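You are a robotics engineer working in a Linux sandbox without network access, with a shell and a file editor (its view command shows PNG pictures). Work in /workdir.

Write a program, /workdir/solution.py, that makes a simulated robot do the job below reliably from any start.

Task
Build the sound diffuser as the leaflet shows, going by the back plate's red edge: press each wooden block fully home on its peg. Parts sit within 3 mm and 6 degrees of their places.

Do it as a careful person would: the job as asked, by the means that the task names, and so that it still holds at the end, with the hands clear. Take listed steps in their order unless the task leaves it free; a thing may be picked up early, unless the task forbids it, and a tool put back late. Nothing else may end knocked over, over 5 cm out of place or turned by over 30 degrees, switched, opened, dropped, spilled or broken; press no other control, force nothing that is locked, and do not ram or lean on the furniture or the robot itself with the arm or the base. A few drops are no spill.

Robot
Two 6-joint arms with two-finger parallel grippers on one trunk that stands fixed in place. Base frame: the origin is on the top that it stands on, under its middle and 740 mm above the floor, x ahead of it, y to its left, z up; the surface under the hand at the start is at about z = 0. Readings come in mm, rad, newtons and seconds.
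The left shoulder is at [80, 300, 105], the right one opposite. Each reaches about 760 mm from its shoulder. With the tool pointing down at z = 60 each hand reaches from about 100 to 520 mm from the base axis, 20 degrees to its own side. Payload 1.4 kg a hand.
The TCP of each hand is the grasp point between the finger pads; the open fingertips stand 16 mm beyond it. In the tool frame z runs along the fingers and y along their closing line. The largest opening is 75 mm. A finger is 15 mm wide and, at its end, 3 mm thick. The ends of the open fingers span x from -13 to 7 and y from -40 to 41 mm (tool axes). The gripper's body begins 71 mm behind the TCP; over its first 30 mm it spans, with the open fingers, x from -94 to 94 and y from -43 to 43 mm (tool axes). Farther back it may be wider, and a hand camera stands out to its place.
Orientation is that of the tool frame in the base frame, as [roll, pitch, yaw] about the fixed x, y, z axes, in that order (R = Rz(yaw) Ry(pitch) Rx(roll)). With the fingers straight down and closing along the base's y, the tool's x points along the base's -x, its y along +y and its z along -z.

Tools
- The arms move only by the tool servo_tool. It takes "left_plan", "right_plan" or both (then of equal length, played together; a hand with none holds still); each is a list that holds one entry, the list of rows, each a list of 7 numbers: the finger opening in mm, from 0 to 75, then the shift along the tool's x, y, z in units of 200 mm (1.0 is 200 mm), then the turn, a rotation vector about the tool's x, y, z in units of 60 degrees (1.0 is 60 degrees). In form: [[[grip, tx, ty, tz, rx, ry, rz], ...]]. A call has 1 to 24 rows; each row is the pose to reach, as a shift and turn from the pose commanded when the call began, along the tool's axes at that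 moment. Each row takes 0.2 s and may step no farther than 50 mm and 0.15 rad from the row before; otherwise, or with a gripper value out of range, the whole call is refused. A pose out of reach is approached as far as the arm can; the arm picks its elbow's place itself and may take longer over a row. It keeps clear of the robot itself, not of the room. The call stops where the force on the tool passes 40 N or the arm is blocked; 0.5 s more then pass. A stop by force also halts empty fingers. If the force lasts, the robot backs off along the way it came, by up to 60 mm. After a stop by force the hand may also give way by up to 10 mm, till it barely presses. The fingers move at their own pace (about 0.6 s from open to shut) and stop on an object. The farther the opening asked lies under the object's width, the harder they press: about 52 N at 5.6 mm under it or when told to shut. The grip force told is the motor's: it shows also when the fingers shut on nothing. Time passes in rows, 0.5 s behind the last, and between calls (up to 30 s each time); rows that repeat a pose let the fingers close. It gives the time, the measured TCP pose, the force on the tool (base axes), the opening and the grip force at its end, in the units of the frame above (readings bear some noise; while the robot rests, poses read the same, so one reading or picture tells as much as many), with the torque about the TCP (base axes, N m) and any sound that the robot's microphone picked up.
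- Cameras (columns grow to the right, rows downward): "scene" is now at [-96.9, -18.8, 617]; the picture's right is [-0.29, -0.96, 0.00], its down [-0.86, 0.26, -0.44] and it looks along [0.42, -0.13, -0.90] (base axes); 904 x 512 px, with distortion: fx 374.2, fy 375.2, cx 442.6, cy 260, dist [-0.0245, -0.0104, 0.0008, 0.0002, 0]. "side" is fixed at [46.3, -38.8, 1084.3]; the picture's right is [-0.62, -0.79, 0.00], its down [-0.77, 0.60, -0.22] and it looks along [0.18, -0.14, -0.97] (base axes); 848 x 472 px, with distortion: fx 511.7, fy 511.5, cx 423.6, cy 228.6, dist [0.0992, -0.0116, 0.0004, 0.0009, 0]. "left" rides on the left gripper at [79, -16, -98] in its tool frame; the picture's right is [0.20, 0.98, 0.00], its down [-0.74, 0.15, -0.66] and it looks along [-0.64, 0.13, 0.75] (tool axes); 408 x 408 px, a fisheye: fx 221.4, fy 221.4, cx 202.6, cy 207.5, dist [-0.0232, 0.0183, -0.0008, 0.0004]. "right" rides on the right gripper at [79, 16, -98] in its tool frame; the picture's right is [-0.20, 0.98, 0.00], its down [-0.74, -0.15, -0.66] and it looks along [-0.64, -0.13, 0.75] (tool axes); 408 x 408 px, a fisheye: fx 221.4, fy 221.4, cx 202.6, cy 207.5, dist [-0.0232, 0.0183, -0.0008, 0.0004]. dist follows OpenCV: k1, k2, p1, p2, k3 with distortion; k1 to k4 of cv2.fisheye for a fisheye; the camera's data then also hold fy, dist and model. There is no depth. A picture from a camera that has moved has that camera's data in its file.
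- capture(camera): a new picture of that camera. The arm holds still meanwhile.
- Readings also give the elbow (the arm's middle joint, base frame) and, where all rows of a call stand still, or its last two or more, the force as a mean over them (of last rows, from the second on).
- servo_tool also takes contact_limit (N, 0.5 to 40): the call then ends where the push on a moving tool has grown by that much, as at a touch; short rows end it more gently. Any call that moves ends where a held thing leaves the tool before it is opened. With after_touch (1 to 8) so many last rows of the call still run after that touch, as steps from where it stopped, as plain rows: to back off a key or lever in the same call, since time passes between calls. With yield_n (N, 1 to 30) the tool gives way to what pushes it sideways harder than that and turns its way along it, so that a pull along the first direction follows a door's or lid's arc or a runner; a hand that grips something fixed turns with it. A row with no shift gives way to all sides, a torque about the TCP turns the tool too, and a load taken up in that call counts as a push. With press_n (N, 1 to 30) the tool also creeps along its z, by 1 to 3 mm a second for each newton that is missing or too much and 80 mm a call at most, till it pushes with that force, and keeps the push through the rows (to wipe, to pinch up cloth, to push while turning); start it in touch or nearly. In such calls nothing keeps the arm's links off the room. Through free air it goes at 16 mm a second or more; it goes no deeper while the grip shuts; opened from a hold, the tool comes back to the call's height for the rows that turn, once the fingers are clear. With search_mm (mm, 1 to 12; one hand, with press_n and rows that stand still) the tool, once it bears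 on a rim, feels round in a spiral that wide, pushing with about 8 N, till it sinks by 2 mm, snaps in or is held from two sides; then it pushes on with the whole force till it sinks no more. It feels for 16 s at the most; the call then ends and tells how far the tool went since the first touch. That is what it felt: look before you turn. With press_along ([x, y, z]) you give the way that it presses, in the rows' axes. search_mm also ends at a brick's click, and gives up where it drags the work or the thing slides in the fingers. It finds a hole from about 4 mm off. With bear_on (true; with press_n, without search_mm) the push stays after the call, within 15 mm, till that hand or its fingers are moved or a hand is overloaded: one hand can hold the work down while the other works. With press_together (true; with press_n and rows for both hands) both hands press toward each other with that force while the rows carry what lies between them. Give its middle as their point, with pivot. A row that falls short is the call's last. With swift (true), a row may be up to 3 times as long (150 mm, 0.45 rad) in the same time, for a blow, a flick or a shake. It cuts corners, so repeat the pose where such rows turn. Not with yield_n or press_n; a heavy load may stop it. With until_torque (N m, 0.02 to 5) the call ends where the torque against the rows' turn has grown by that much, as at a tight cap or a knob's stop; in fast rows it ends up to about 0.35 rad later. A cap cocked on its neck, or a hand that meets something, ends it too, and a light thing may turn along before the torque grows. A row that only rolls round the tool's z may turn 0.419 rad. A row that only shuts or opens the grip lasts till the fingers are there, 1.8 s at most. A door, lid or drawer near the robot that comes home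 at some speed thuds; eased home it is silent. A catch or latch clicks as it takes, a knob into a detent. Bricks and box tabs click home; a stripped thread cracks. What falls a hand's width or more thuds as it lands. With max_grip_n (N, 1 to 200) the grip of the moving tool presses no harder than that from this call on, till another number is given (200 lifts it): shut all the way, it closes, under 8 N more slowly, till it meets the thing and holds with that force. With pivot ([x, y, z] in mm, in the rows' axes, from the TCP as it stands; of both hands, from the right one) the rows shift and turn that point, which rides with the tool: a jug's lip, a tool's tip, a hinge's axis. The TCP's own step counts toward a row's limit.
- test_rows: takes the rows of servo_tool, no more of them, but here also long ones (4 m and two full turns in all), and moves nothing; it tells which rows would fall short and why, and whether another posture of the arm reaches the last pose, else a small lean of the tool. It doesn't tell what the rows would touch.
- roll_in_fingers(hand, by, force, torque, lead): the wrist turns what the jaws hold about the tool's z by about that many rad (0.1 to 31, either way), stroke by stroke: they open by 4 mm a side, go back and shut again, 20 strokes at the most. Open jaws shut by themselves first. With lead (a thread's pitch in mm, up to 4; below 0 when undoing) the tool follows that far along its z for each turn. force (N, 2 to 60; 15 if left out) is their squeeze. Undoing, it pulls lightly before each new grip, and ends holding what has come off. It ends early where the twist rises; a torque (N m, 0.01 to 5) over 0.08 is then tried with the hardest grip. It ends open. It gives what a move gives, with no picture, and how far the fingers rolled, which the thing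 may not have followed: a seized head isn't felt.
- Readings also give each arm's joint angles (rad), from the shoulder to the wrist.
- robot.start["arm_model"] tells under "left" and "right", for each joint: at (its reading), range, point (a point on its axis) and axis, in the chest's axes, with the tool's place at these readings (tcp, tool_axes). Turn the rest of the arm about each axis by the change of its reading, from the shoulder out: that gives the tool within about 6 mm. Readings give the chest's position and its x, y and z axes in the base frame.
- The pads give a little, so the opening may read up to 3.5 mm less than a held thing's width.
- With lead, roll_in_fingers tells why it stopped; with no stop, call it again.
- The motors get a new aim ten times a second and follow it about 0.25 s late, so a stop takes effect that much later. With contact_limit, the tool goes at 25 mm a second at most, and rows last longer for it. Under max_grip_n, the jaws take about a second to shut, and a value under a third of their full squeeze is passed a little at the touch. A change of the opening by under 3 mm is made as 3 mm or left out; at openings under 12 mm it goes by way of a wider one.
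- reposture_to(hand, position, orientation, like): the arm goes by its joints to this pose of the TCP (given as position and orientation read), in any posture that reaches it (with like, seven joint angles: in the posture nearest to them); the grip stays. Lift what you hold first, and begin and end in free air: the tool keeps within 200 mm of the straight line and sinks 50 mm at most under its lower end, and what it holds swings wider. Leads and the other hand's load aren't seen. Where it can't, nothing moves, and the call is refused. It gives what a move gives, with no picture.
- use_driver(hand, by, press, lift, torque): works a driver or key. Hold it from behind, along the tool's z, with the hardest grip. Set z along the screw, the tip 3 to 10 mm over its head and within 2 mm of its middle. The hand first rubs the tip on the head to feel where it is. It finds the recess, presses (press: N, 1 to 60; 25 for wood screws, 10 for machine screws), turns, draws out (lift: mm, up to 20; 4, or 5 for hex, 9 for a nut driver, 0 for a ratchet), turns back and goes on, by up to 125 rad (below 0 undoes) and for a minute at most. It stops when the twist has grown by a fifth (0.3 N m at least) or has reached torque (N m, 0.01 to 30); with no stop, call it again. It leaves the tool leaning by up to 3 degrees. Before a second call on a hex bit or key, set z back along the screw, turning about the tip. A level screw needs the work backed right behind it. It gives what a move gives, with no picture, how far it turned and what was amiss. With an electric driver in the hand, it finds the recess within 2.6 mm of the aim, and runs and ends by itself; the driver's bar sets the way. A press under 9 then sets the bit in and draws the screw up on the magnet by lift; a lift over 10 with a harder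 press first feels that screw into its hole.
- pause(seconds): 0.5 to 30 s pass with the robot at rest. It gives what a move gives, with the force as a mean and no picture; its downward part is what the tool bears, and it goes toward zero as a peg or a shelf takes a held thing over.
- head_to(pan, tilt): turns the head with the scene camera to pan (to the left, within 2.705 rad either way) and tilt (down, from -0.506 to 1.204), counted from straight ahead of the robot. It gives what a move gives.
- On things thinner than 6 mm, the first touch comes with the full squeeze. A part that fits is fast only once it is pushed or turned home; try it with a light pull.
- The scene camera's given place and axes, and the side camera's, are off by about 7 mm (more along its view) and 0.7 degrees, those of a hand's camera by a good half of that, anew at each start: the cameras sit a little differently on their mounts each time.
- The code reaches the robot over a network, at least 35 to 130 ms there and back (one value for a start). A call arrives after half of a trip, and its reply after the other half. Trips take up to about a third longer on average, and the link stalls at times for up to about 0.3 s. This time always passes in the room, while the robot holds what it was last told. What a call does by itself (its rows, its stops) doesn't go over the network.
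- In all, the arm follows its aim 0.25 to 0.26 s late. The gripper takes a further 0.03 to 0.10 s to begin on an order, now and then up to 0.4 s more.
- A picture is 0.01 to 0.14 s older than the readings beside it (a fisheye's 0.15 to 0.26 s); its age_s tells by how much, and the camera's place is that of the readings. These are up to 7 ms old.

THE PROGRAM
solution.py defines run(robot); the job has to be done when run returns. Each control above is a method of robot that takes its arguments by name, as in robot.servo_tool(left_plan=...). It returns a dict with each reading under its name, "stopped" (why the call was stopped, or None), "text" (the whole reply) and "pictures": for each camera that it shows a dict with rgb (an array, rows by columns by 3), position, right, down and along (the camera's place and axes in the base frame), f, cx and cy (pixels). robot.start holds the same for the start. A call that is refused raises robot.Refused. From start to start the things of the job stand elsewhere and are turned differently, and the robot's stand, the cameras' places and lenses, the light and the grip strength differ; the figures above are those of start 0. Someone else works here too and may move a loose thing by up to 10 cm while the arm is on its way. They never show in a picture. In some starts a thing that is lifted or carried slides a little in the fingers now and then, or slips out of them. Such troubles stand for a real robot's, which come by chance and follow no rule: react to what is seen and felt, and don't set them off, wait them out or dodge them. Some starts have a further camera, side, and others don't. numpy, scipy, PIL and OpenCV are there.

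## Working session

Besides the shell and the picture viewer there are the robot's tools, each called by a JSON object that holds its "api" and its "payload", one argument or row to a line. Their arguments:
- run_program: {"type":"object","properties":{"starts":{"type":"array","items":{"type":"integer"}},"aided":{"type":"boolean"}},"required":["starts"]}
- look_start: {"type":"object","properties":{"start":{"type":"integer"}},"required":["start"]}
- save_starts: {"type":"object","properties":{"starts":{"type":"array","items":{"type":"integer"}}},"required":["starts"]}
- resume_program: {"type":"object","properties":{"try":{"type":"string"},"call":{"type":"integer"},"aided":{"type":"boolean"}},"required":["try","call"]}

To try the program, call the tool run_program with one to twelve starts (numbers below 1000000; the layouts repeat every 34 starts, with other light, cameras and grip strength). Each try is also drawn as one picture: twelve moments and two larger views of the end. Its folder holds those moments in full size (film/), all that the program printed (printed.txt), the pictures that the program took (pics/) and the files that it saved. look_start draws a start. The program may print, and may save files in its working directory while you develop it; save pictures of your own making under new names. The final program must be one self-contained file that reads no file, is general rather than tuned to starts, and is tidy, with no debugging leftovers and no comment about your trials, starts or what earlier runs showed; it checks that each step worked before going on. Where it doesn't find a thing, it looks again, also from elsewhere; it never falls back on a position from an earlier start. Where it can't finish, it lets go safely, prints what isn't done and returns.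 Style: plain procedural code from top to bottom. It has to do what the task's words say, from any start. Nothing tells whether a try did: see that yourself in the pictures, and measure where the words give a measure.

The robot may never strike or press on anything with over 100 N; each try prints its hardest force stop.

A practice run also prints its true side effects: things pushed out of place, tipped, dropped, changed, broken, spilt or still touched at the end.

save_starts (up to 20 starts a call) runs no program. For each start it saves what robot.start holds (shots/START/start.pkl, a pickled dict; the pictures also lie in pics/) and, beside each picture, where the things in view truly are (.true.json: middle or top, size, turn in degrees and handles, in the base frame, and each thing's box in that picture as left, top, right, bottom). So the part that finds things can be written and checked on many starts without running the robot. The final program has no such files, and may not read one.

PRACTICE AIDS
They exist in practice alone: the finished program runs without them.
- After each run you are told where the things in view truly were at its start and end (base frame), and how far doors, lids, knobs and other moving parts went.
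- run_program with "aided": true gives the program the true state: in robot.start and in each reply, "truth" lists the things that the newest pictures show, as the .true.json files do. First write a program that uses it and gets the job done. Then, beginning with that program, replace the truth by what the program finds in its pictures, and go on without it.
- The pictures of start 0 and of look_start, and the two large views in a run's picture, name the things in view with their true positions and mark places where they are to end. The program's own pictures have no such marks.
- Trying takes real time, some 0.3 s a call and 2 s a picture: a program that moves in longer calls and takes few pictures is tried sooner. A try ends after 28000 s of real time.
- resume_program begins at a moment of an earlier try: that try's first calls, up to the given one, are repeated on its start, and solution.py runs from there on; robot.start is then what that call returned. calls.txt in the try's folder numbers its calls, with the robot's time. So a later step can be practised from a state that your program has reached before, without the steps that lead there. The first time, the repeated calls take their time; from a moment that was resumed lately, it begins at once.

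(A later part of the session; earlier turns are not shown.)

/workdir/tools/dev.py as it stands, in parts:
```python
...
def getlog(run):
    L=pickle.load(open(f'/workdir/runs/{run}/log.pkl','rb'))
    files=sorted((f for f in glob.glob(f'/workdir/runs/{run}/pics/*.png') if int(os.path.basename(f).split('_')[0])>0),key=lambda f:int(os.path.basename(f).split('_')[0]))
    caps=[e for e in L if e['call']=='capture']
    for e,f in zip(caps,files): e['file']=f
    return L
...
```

```bash
cd /workdir && cat src/70_work.py
```

```text
# ---------------------------------------------------------------- taking blocks and putting them down

def hover_height(job, arm, tool, least):
    """How far above a pose the hand is clear of the things around it."""
    heights = np.arange(least, least + 121, 10.0)
    joints = joints_for(arm, np.array([shift(h * EZ) @ tool for h in heights]))
    width = arm["grip"] if arm["held"] is None else SIDE
    worth = (np.minimum(arm_room(arm, joints, width, obstacles(job), arm["held"]), 40)
             + 2 * np.minimum(own_room(arm, joints, width, arm["held"]) - 8, 0) - 0.12 * heights)
    return heights[np.where(reach_room(arm, joints) > 0.06, worth, -1e3 - heights).argmax()]


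def avoid(job, arm, tool, refused=False):
    """Keep later plans off a pose that went badly, or that the robot won't take. Returns False."""
    joints = joints_for(arm, tool)
    job["avoid"].append((arm["hand"], joints, 0.15, np.inf, 1.0))
    if refused:
        own = min(own_room(arm, joints[None], PICK_WIDTH)[0], 12)
        job["avoid"] += [(arm["hand"], joints, 0.05, np.inf, np.inf), (arm["hand"], joints, 0.4, own + 2, np.inf)]
    return False


def within_reach(job, arm, tool):
    """Ask the robot whether the arm can take a pose at all."""
    joints = joints_for(arm, tool)
    aim = in_range(arm, joints - joint_errors(arm, joints, np.zeros(6), arm["errors"]))
    return "no clear posture" not in test_aims(job, arm, [aim]) or avoid(job, arm, tool, True)


def come_over(job, arm, tool, least):
    """Travel to a place above a pose, and make sure that the arm can go down from there."""
    if not travel(job, arm, shift(hover_height(job, arm, tool, least) * EZ) @ tool):
        return avoid(job, arm, tool)
    retake_aim(job, arm)
    path = joints_for(arm, np.array(between(true_tool(arm), tool, 15, 0.2)))
    return "fall short" not in test_aims(job, arm, aims_along(arm, path)) or avoid(job, arm, tool, True)


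def go_up(job, arm):
    step_out(job, arm)
    return rise(job, arm, hover_height(job, arm, true_tool(arm), 40))


def has_room(job, arm, tool, width, left_out=None):
    return np.isfinite(tool_costs(job, arm, tool[None], width, obstacles(job, left_out), 20, -2.0))[0]


def holds(arm):
    return abs(arm["width"] - SIDE) < 3.5


def as_held(arm, target):
    """The tool's pose that brings the held block to a target."""
    return target @ inv(arm["held"]["pose"])


def learn_mount(arm):
    """Correct the camera's mount by the held block, which the pads have centred."""
    miss, slopes = -arm["held"]["pose"][1:2, 3], np.zeros((1, len(ERROR_SIGMA)))
    slopes[0, 18:24] = np.r_[EY, np.cross(arm["held"]["pose"][:3, 3] - true_mount(arm)[:3, 3], EY)]
    prior = slopes @ arm["cov"] @ slopes.T + 1.2 ** 2
    if miss[0] ** 2 < 9 * prior[0, 0]:
        learn_errors(arm, slopes, miss, prior, np.zeros((1, 1)))


def grasp_pose(move, height=0):
    """Where the tool takes the block of a move, or a height above that in the plane of the pads."""
    tool = nudge(move["block"]["pose"], move["skew"]) @ move["grasp"]
    return shift(height * (EZ - tool[2, 1] * tool[:3, 1])) @ tool


def pick_up(job, arm, move):
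    """Try to take a block. Returns False after a setback; the hand also stays empty where a new plan is needed."""
    block, planned = move["block"], grasp_pose(move)
    arm["grip"] = PICK_WIDTH
    if not (within_reach(job, arm, planned) and within_reach(job, arm, move["target"] @ move["grasp"])
            and come_over(job, arm, planned, 40)):
        return True
    for height in (28, 0):
        view = look(job, arm)
        if view is None or not blocks_in_place(job, view, planned, block):
            job["doubted"] = [view] if view else []
            return view is None and avoid(job, arm, planned)
        change = offset(grasp_pose(move), planned)
        if (np.linalg.norm(change[:3]) > 12 or np.linalg.norm(change[3:]) > 12 * DEG
                or not has_room(job, arm, grasp_pose(move), PICK_WIDTH, block)):
            return go_up(job, arm)
        if not glide(job, arm, grasp_pose(move, height), 10):
            return avoid(job, arm, planned)
    tool = grasp_pose(move)
    for _ in range(2):
        if distance(true_tool(arm), tool) > 2.8:
            glide(job, arm, tool)
    if distance(true_tool(arm), tool) < 6:
        set_grip(job, arm, 0)
    if not holds(arm):
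        return avoid(job, arm, planned)
    held = inv(move["grasp"])
    held[[0, 2], 3] = (inv(true_tool(arm)) @ block["pose"])[[0, 2], 3]
    arm["held"] = dict(block, pose=held, cov=None)
    job["blocks"] = [b for b in job["blocks"] if b is not block]
    if not go_up(job, arm) or not holds(arm):
        return False
    hand_view(job, arm)
    if arm["held"]["support"] > 0.6:
        learn_mount(arm)
    return arm["held"]["support"] > 0.4


def height_over(arm, target):
    return (true_tool(arm) - as_held(arm, target))[2, 3]


def put_down(job, arm, target):
    """Set the held block down on the board."""
    if not has_room(job, arm, as_held(arm, target), PICK_WIDTH) or not come_over(job, arm, as_held(arm, target), 30):
        return False
    for height, stride in ((10, 12), (-1, 4)):
        view = look(job, arm)
        if view:
            blocks_in_place(job, view, target)
        if not (holds(arm) and has_room(job, arm, as_held(arm, target), PICK_WIDTH)
                and glide(job, arm, shift(height * EZ) @ as_held(arm, target), stride)
                and height_over(arm, target) < height + 12):
            return avoid(job, arm, as_held(arm, target))
    for _ in range(2):
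        if height_over(arm, target) > 1.5 and arm["force"][2] < 8:
            glide(job, arm, shift(-2 * EZ) @ as_held(arm, target))
    if height_over(arm, target) > 7 or not holds(arm):
        return avoid(job, arm, as_held(arm, target))
    pose = target.copy()
    pose[:2, 3] = (true_tool(arm) @ arm["held"]["pose"])[:2, 3]
    job["blocks"].append(dict(arm["held"], pose=pose, cov=spread((3, 3, 0.5), (0.5, 0.5, 4))))
    arm["held"] = None
    set_grip(job, arm, PICK_WIDTH)
    return go_up(job, arm)


def let_go(job, arm):
    """Free a hand after a setback; a block that it still holds is put down where there is room."""
    for _ in range(4):
        if arm["held"] is not None and holds(arm):
            go_up(job, arm)
            hand_view(job, arm)
            target = plan_put_down(job, arm)
            if target is not None:
                put_down(job, arm, target)
    if arm["held"] is not None and holds(arm):
        drop = corners(dict(arm["held"], pose=true_tool(arm) @ arm["held"]["pose"]))[:, 2].min() - BOARD_TOP
        glide(job, arm, shift(-drop * EZ) @ true_tool(arm), 5)
    arm["held"] = None
    set_grip(job, arm, PICK_WIDTH)
    go_up(job, arm)


# ---------------------------------------------------------------- pressing blocks home

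JOINT_STIFFNESS = np.array([80.0, 80.0, 80.0, 10.0, 10.0, 10.0]) * 1000
# With a block in the hand the push stays under the robot's stop, whose backing off would lift the plate.
HELD_FORCES, TAMP_FORCES = (30, 35), (30, 37, 52)


def foot_of(arm):
    return arm["held"]["pose"] @ shift(-arm["held"]["half"][2] * EZ)


def foot_miss(arm, seat):
    """The step from where the held block's foot is to where it is to go."""
    return offset(seat @ shift(-arm["held"]["half"][2] * EZ), true_tool(arm) @ foot_of(arm))


def line_up(job, arm, goal, tolerance):
    """Bring the held block to a pose, and steer it till the camera sees it there."""
    if not glide(job, arm, as_held(arm, goal), 8):
        return False
    for _ in range(6):
        if not holds(arm) or look(job, arm, False) is None or arm["held"]["support"] < 0.4:
            return False
        miss = foot_miss(arm, goal)
        tilt = np.linalg.norm(miss[3:5])
        if miss[2] < -7.5:
            return False
        if np.linalg.norm(miss[:2]) < tolerance and abs(miss[5]) < 1.4 * tolerance * DEG and tilt < 2 * DEG:
            return True
        joints = true_joints(arm)
        weights = np.array([1, 1, 0.1, 30, 30, 60])
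        reluctance = np.diag([40, 400, 400, 25, 25, 8] if tilt < 1.7 * DEG and miss[2] < 3 else np.zeros(6))
        slopes = np.vstack([weights[:, None] * jacobian(arm["hand"], joints, foot_of(arm)), reluctance])
        step = np.linalg.lstsq(slopes, np.r_[weights * miss, np.zeros(6)], rcond=None)[0]
        if not follow(job, arm, [joints + step], 2):
            return False
    return np.linalg.norm(foot_miss(arm, goal)[:2]) < 2 * tolerance


def rims(job, cell):
    """The heights over a seat that its block has to pass, each with a shift away from what stands that high."""
    shifts = {}
    for r, c in job["done"]:
        away = PEG_XY[cell] - PEG_XY[r, c]
        if np.abs(away).max() < 1.5 * PITCH:
            height = LENGTH[DESIGN[r][c]]
            shifts[height] = shifts.get(height, 0) + away / PITCH * (0.3 if away.all() else 1)
    return [(height, job["plate"][:3, :2] @ np.clip(1.5 * shifts[height], -1.5, 1.5))
            for height in sorted(shifts, reverse=True)]


def wiggle(job, arm, place):
    """Bear lightly on the peg and circle with a sideways push, so that the socket's mouth slips over it."""
    joints, turn = ik(arm["hand"], arm["read"]), np.arange(20) * 45 * DEG
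    circle = 2.5 * np.c_[np.cos(turn), np.sin(turn)] + np.clip(0.7 * foot_miss(arm, place)[:2], -1.5, 1.5)
    forces = np.c_[np.interp(np.arange(20), (0, 6, 15, 18), (0.3, 1, 1, 0))[:, None] * circle, np.full(20, -5)]
    lead = arm["way"] * np.where(arm["way"] > 0, *arm["friction"]) * (1, 1, 1, 0, 0, 0)
    slopes = jacobian(arm["hand"], joints, foot_of(arm))[:3]
    return play(job, arm, in_range(arm, joints + lead + forces @ slopes / JOINT_STIFFNESS))


def lower_past(job, arm, place, rim, tolerance):
    """Lower the held block past an edge that stands so high over a place. Tells whether it went by."""
    snaps = job["snaps"]
    for _ in range(5):
        if not holds(arm) or not has_room(job, arm, as_held(arm, place), RELEASE_WIDTH):
            return False
        if (line_up(job, arm, shift((rim + 5) * EZ) @ place, tolerance)
                and glide(job, arm, as_held(arm, shift((rim - 10) * EZ) @ place), 2.5)):
            for _ in range(2):
                if rim == PEG_HEIGHT and 5 < -foot_miss(arm, place)[2] < rim + 0.3:
                    wiggle(job, arm, place)
            if -foot_miss(arm, place)[2] < rim - 4 or job["snaps"] > snaps:
                return True
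            place = shift(np.r_[np.clip(0.4 * foot_miss(arm, place)[:2], -0.8, 0.8), 0]) @ place
        rise(job, arm, 10)
    return False


def press_with(job, arm, point, force):
    """Move the motors' aims so that a point of the tool bears straight down with a force."""
    per_newton = jacobian(arm["hand"], ik(arm["hand"], arm["read"]), point)[2] / JOINT_STIFFNESS
    more = (force - arm["force"][2]) * np.array([0.3, 0.65, 1, 1, 1])
    aims = in_range(arm, ik(arm["hand"], arm["aim"]) - more[:, None] * per_newton)
    return "fall short" not in test_aims(job, arm, aims) and play(job, arm, aims)


def ease_off(job, arm):
    """Take the push out of the joints, so that the hand doesn't jump when it lets go."""
    for _ in range(2):
        if not arm["aim_lost"]:
            play(job, arm, in_range(arm, ik(arm["hand"], arm["read"]) + np.outer((0.5, 0, 0), motor_push(arm))))


def bear_down(job, arm, point, forces, snaps):
    """Press harder and harder till more than so many snaps have been heard; then ease off."""
    for force in forces:
        if not press_with(job, arm, point, force) or job["snaps"] > snaps:
            break
    ease_off(job, arm)
    return job["snaps"] > snaps


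def seat_error(job, view, cell):
    """How many mm a block is from its seat in a view; 0 where the view can't tell."""
    seat = seat_pose(job, cell)
    block = make_block(DESIGN[cell[0]][cell[1]], seat, spread((3, 3, 5), 3))
    rest = dict(job, done=[c for c in job["done"] if c != cell])
    fit([dict(view, cov=None)], [block], built_boxes(rest) + job["blocks"], (5, 3, 1.5))
    if block["shown"] < 8:
        return 0
    return distance(block["pose"], seat) if block["support"] > 0.35 else np.inf


def tamp(job, arm, cell):
    """Press a block that is on its peg home with the shut fingertips. Tells whether it snapped."""
    snaps, tip = job["snaps"], shift((3, 0, 16))
    top = seat_pose(job, cell)[:3, 3] + LENGTH[DESIGN[cell[0]][cell[1]]] / 2 * EZ
    tools = np.array([frame(tool_axes(heading * DEG, lean * DEG), top) @ inv(tip)
                      for heading in range(0, 360, 15) for lean in (10, 25)])
    set_grip(job, arm, 0)
    for _ in range(3):
        costs = tool_costs(job, arm, shift(8 * EZ) @ tools, 0, obstacles(job), 30)
        tool = tools[costs.argmin()]
        if (np.isfinite(costs.min()) and come_over(job, arm, tool, 35) and look(job, arm)
                and glide(job, arm, shift(14 * EZ) @ tool) and look(job, arm) and glide(job, arm, tool, 3)):
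            bear_down(job, arm, tip, TAMP_FORCES, snaps)
            go_up(job, arm)
        if job["snaps"] > snaps:
            break
        avoid(job, arm, tool)
    set_grip(job, arm, PICK_WIDTH)
    return job["snaps"] > snaps


def press_home(job, arm, cell, seat):
    """Lower the held block between its neighbours onto its peg, press it home and let go."""
    snaps = job["snaps"]
    if not (has_room(job, arm, as_held(arm, seat), RELEASE_WIDTH)
            and come_over(job, arm, as_held(arm, seat), entry_height(job, cell) + 17)):
        return False
    look(job, arm, False)
    if not (all(lower_past(job, arm, shift(away) @ seat, rim, 1.8) for rim, away in rims(job, cell))
            and lower_past(job, arm, seat, PEG_HEIGHT, 1.2)):
        return avoid(job, arm, as_held(arm, seat))
    snapped = bear_down(job, arm, foot_of(arm), HELD_FORCES, snaps)
    arm["held"] = None
    job["done"].append(cell)
    set_grip(job, arm, RELEASE_WIDTH)
    retake_aim(job, arm)
    glide(job, arm, shift(hover_height(job, arm, true_tool(arm), 40) * EZ) @ true_tool(arm), 12)
    if snapped:
        return True
    view = look(job, arm)
    if view and seat_error(job, view, cell) > 8:
        job["done"].remove(cell)
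        return False
    if not tamp(job, arm, cell):
        job["unsure"].append(cell)
    return True


# ---------------------------------------------------------------- the job

def carry_out(job, move):
    """Make one move. Tells whether the blocks are still where they are thought to be."""
    arm, block = job["arms"][move["hand"]], move["block"]
    if block["socket"] < 1 and block["pose"][2, 2] < 0.7 and block["inspected"] < 2:
        inspect_ends(job, block)
        return True
    went_well = park(job, other_arm(job, arm)) and pick_up(job, arm, move)
    if went_well and arm["held"] is not None:
        if move["cell"]:
            went_well = press_home(job, arm, move["cell"], move["target"])
        else:
            went_well = put_down(job, arm, move["target"])
    if not went_well:
        let_go(job, arm)
    return went_well


def fill_cell(job, cell):
    """Make moves till a cell has its block, finding the blocks anew after each setback."""
    setbacks = 0
    for _ in range(90):
        move = plan_move(job, cell)
        job["doubted"] = []
        if move["cost"] == np.inf:
            job["avoid"] = []
        if move["cost"] == np.inf or not carry_out(job, move):
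            setbacks += 1
            survey(job, job["doubted"])
        if cell in job["done"] or setbacks > 12:
            break
    return cell in job["done"]


def run(robot):
    job = begin(robot)
    if job is None:
        print("Not done: the back plate wasn't found.")
        return
    try:
        survey(job, [])
        for cell in [(r, c) for kind in STEPS for r, c in CELLS if DESIGN[r][c] == kind]:
            if not fill_cell(job, cell):
                break
    except (robot.Refused, ValueError) as trouble:
        print("Stopped early:", trouble)
    for arm in job["arms"].values():
        if arm["held"] is not None or arm["grip"] < SIDE:
            let_go(job, arm)
        park(job, arm)
    if len(job["done"]) < len(CELLS):
        print("Not done: no block in (row, column)", [cell for cell in CELLS if cell not in job["done"]])
    if job["unsure"]:
        print("Pressed, but not heard to snap home: (row, column)", job["unsure"])
```

```bash
cd /workdir && for d in runs/025_*; do echo "$d calls $(wc -l < $d/calls.txt): scene pics: $(ls $d/pics | grep 'scene.png' | sed 's/_scene.png//' | tr '\n' ' ') side: $(ls $d/pics | grep -c 'side.png')"; done
```

```text
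runs/025_start100 calls 658: scene pics: 000 002 009 036  side: 1
runs/025_start101 calls 742: scene pics: 000 002 008  side: 1
runs/025_start102 calls 661: scene pics: 000 002 008 124 214  side: 1
runs/025_start103 calls 827: scene pics: 000 002 008 341 544  side: 1
runs/025_start104 calls 737: scene pics: 000 002 008 257 545  side: 1
runs/025_start105 calls 692: scene pics: 000 002 008 511  side: 1
runs/025_start107 calls 647: scene pics: 000 002 009 273  side: 1
runs/025_start108 calls 734: scene pics: 000 002 009  side: 1
runs/025_start109 calls 741: scene pics: 000 002 009  side: 1
runs/025_start110 calls 636: scene pics: 000 002 009  side: 1
runs/025_start111 calls 741: scene pics: 000 002 009 637 689  side: 1
runs/025_start112 calls 668: scene pics: 000 002 009 295  side: 1
```

```bash
cd /workdir && cat > tools/setbacks.py <<'P'
import sys,glob,os,cv2,numpy as np
ev=[(100,36),(102,124),(102,214),(103,341),(103,544),(104,257),(104,545),(105,511),(107,273),(111,637),(111,689),(112,295)]
rows=[]
for s,c in ev:
    d='runs/025_start%d'%s
    calls=[l.split() for l in open(d+'/calls.txt')]
    print(s,c,' '.join('%s:%s'%(x[0],x[3][:4]) for x in calls[max(0,c-22):c]))
    pics=sorted((int(os.path.basename(p).split('_')[0]),p) for p in glob.glob(d+'/pics/*.png') if 'left' in p or 'right' in p)
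    last=[(n,p) for n,p in pics if n<c][-4:]
    t=[]
    for n,p in last:
        im=cv2.resize(cv2.imread(p),(300,300)); cv2.putText(im,'%d:%d %s'%(s,n,p.split('_')[-1][0]),(4,16),0,.55,(0,255,255),2); t.append(im)
    im=cv2.imread(d+'/pics/%03d_scene.png'%c); h,w=im.shape[:2]
    im=cv2.resize(im[int(.12*h):int(.85*h),int(.15*w):int(.85*w)],(510,300)); cv2.putText(im,'%d:%d'%(s,c),(4,16),0,.55,(0,255,255),2)
    rows.append(np.hstack(t+[im]))
for k in range(3): cv2.imwrite('/tmp/setb%d.png'%k,np.vstack(rows[4*k:4*k+4]))
P
python3 tools/setbacks.py
```

```text
100 36 15:serv 16:capt 17:serv 18:serv 19:capt 20:test 21:test 22:serv 23:test 24:capt 25:serv 26:serv 27:serv 28:serv 29:capt 30:serv 31:capt 32:serv 33:serv 34:capt 35:serv 36:capt
102 124 103:serv 104:capt 105:serv 106:capt 107:serv 108:serv 109:serv 110:capt 111:serv 112:capt 113:test 114:test 115:serv 116:test 117:capt 118:serv 119:capt 120:serv 121:serv 122:serv 123:capt 124:serv
102 214 193:serv 194:serv 195:capt 196:test 197:test 198:serv 199:test 200:capt 201:serv 202:capt 203:serv 204:serv 205:serv 206:capt 207:serv 208:test 209:capt 210:serv 211:capt 212:serv 213:serv 214:capt
103 341 320:capt 321:serv 322:capt 323:serv 324:serv 325:serv 326:capt 327:serv 328:test 329:capt 330:serv 331:capt 332:serv 333:serv 334:serv 335:serv 336:serv 337:test 338:test 339:serv 340:test 341:capt
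103 544 523:capt 524:serv 525:serv 526:serv 527:serv 528:serv 529:test 530:test 531:serv 532:serv 533:test 534:capt 535:serv 536:capt 537:serv 538:serv 539:serv 540:serv 541:capt 542:serv 543:test 544:capt
104 257 236:test 237:serv 238:test 239:capt 240:serv 241:capt 242:serv 243:serv 244:serv 245:capt 246:serv 247:serv 248:test 249:capt 250:serv 251:capt 252:serv 253:serv 254:serv 255:test 256:test 257:serv
104 545 524:capt 525:serv 526:test 527:capt 528:serv 529:capt 530:serv 531:capt 532:serv 533:serv 534:capt 535:serv 536:serv 537:capt 538:serv 539:serv 540:capt 541:serv 542:capt 543:serv 544:serv 545:serv
105 511 490:capt 491:serv 492:serv 493:test 494:capt 495:serv 496:capt 497:serv 498:serv 499:serv 500:serv 501:serv 502:test 503:test 504:serv 505:serv 506:test 507:capt 508:serv 509:capt 510:serv 511:serv
107 273 252:test 253:capt 254:serv 255:capt 256:serv 257:serv 258:serv 259:capt 260:serv 261:serv 262:test 263:capt 264:serv 265:capt 266:serv 267:capt 268:serv 269:serv 270:capt 271:serv 272:capt 273:serv
111 637 616:test 617:capt 618:serv 619:capt 620:serv 621:serv 622:serv 623:test 624:test 625:serv 626:serv 627:test 628:capt 629:serv 630:capt 631:serv 632:serv 633:serv 634:capt 635:serv 636:serv 637:serv
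111 689 668:test 669:capt 670:serv 671:capt 672:serv 673:serv 674:serv 675:test 676:test 677:serv 678:test 679:capt 680:serv 681:capt 682:serv 683:serv 684:serv 685:capt 686:serv 687:test 688:capt 689:serv
112 295 274:serv 275:serv 276:test 277:test 278:serv 279:serv 280:test 281:capt 282:serv 283:capt 284:serv 285:serv 286:serv 287:serv 288:capt 289:serv 290:test 291:capt 292:serv 293:capt 294:serv 295:serv
```

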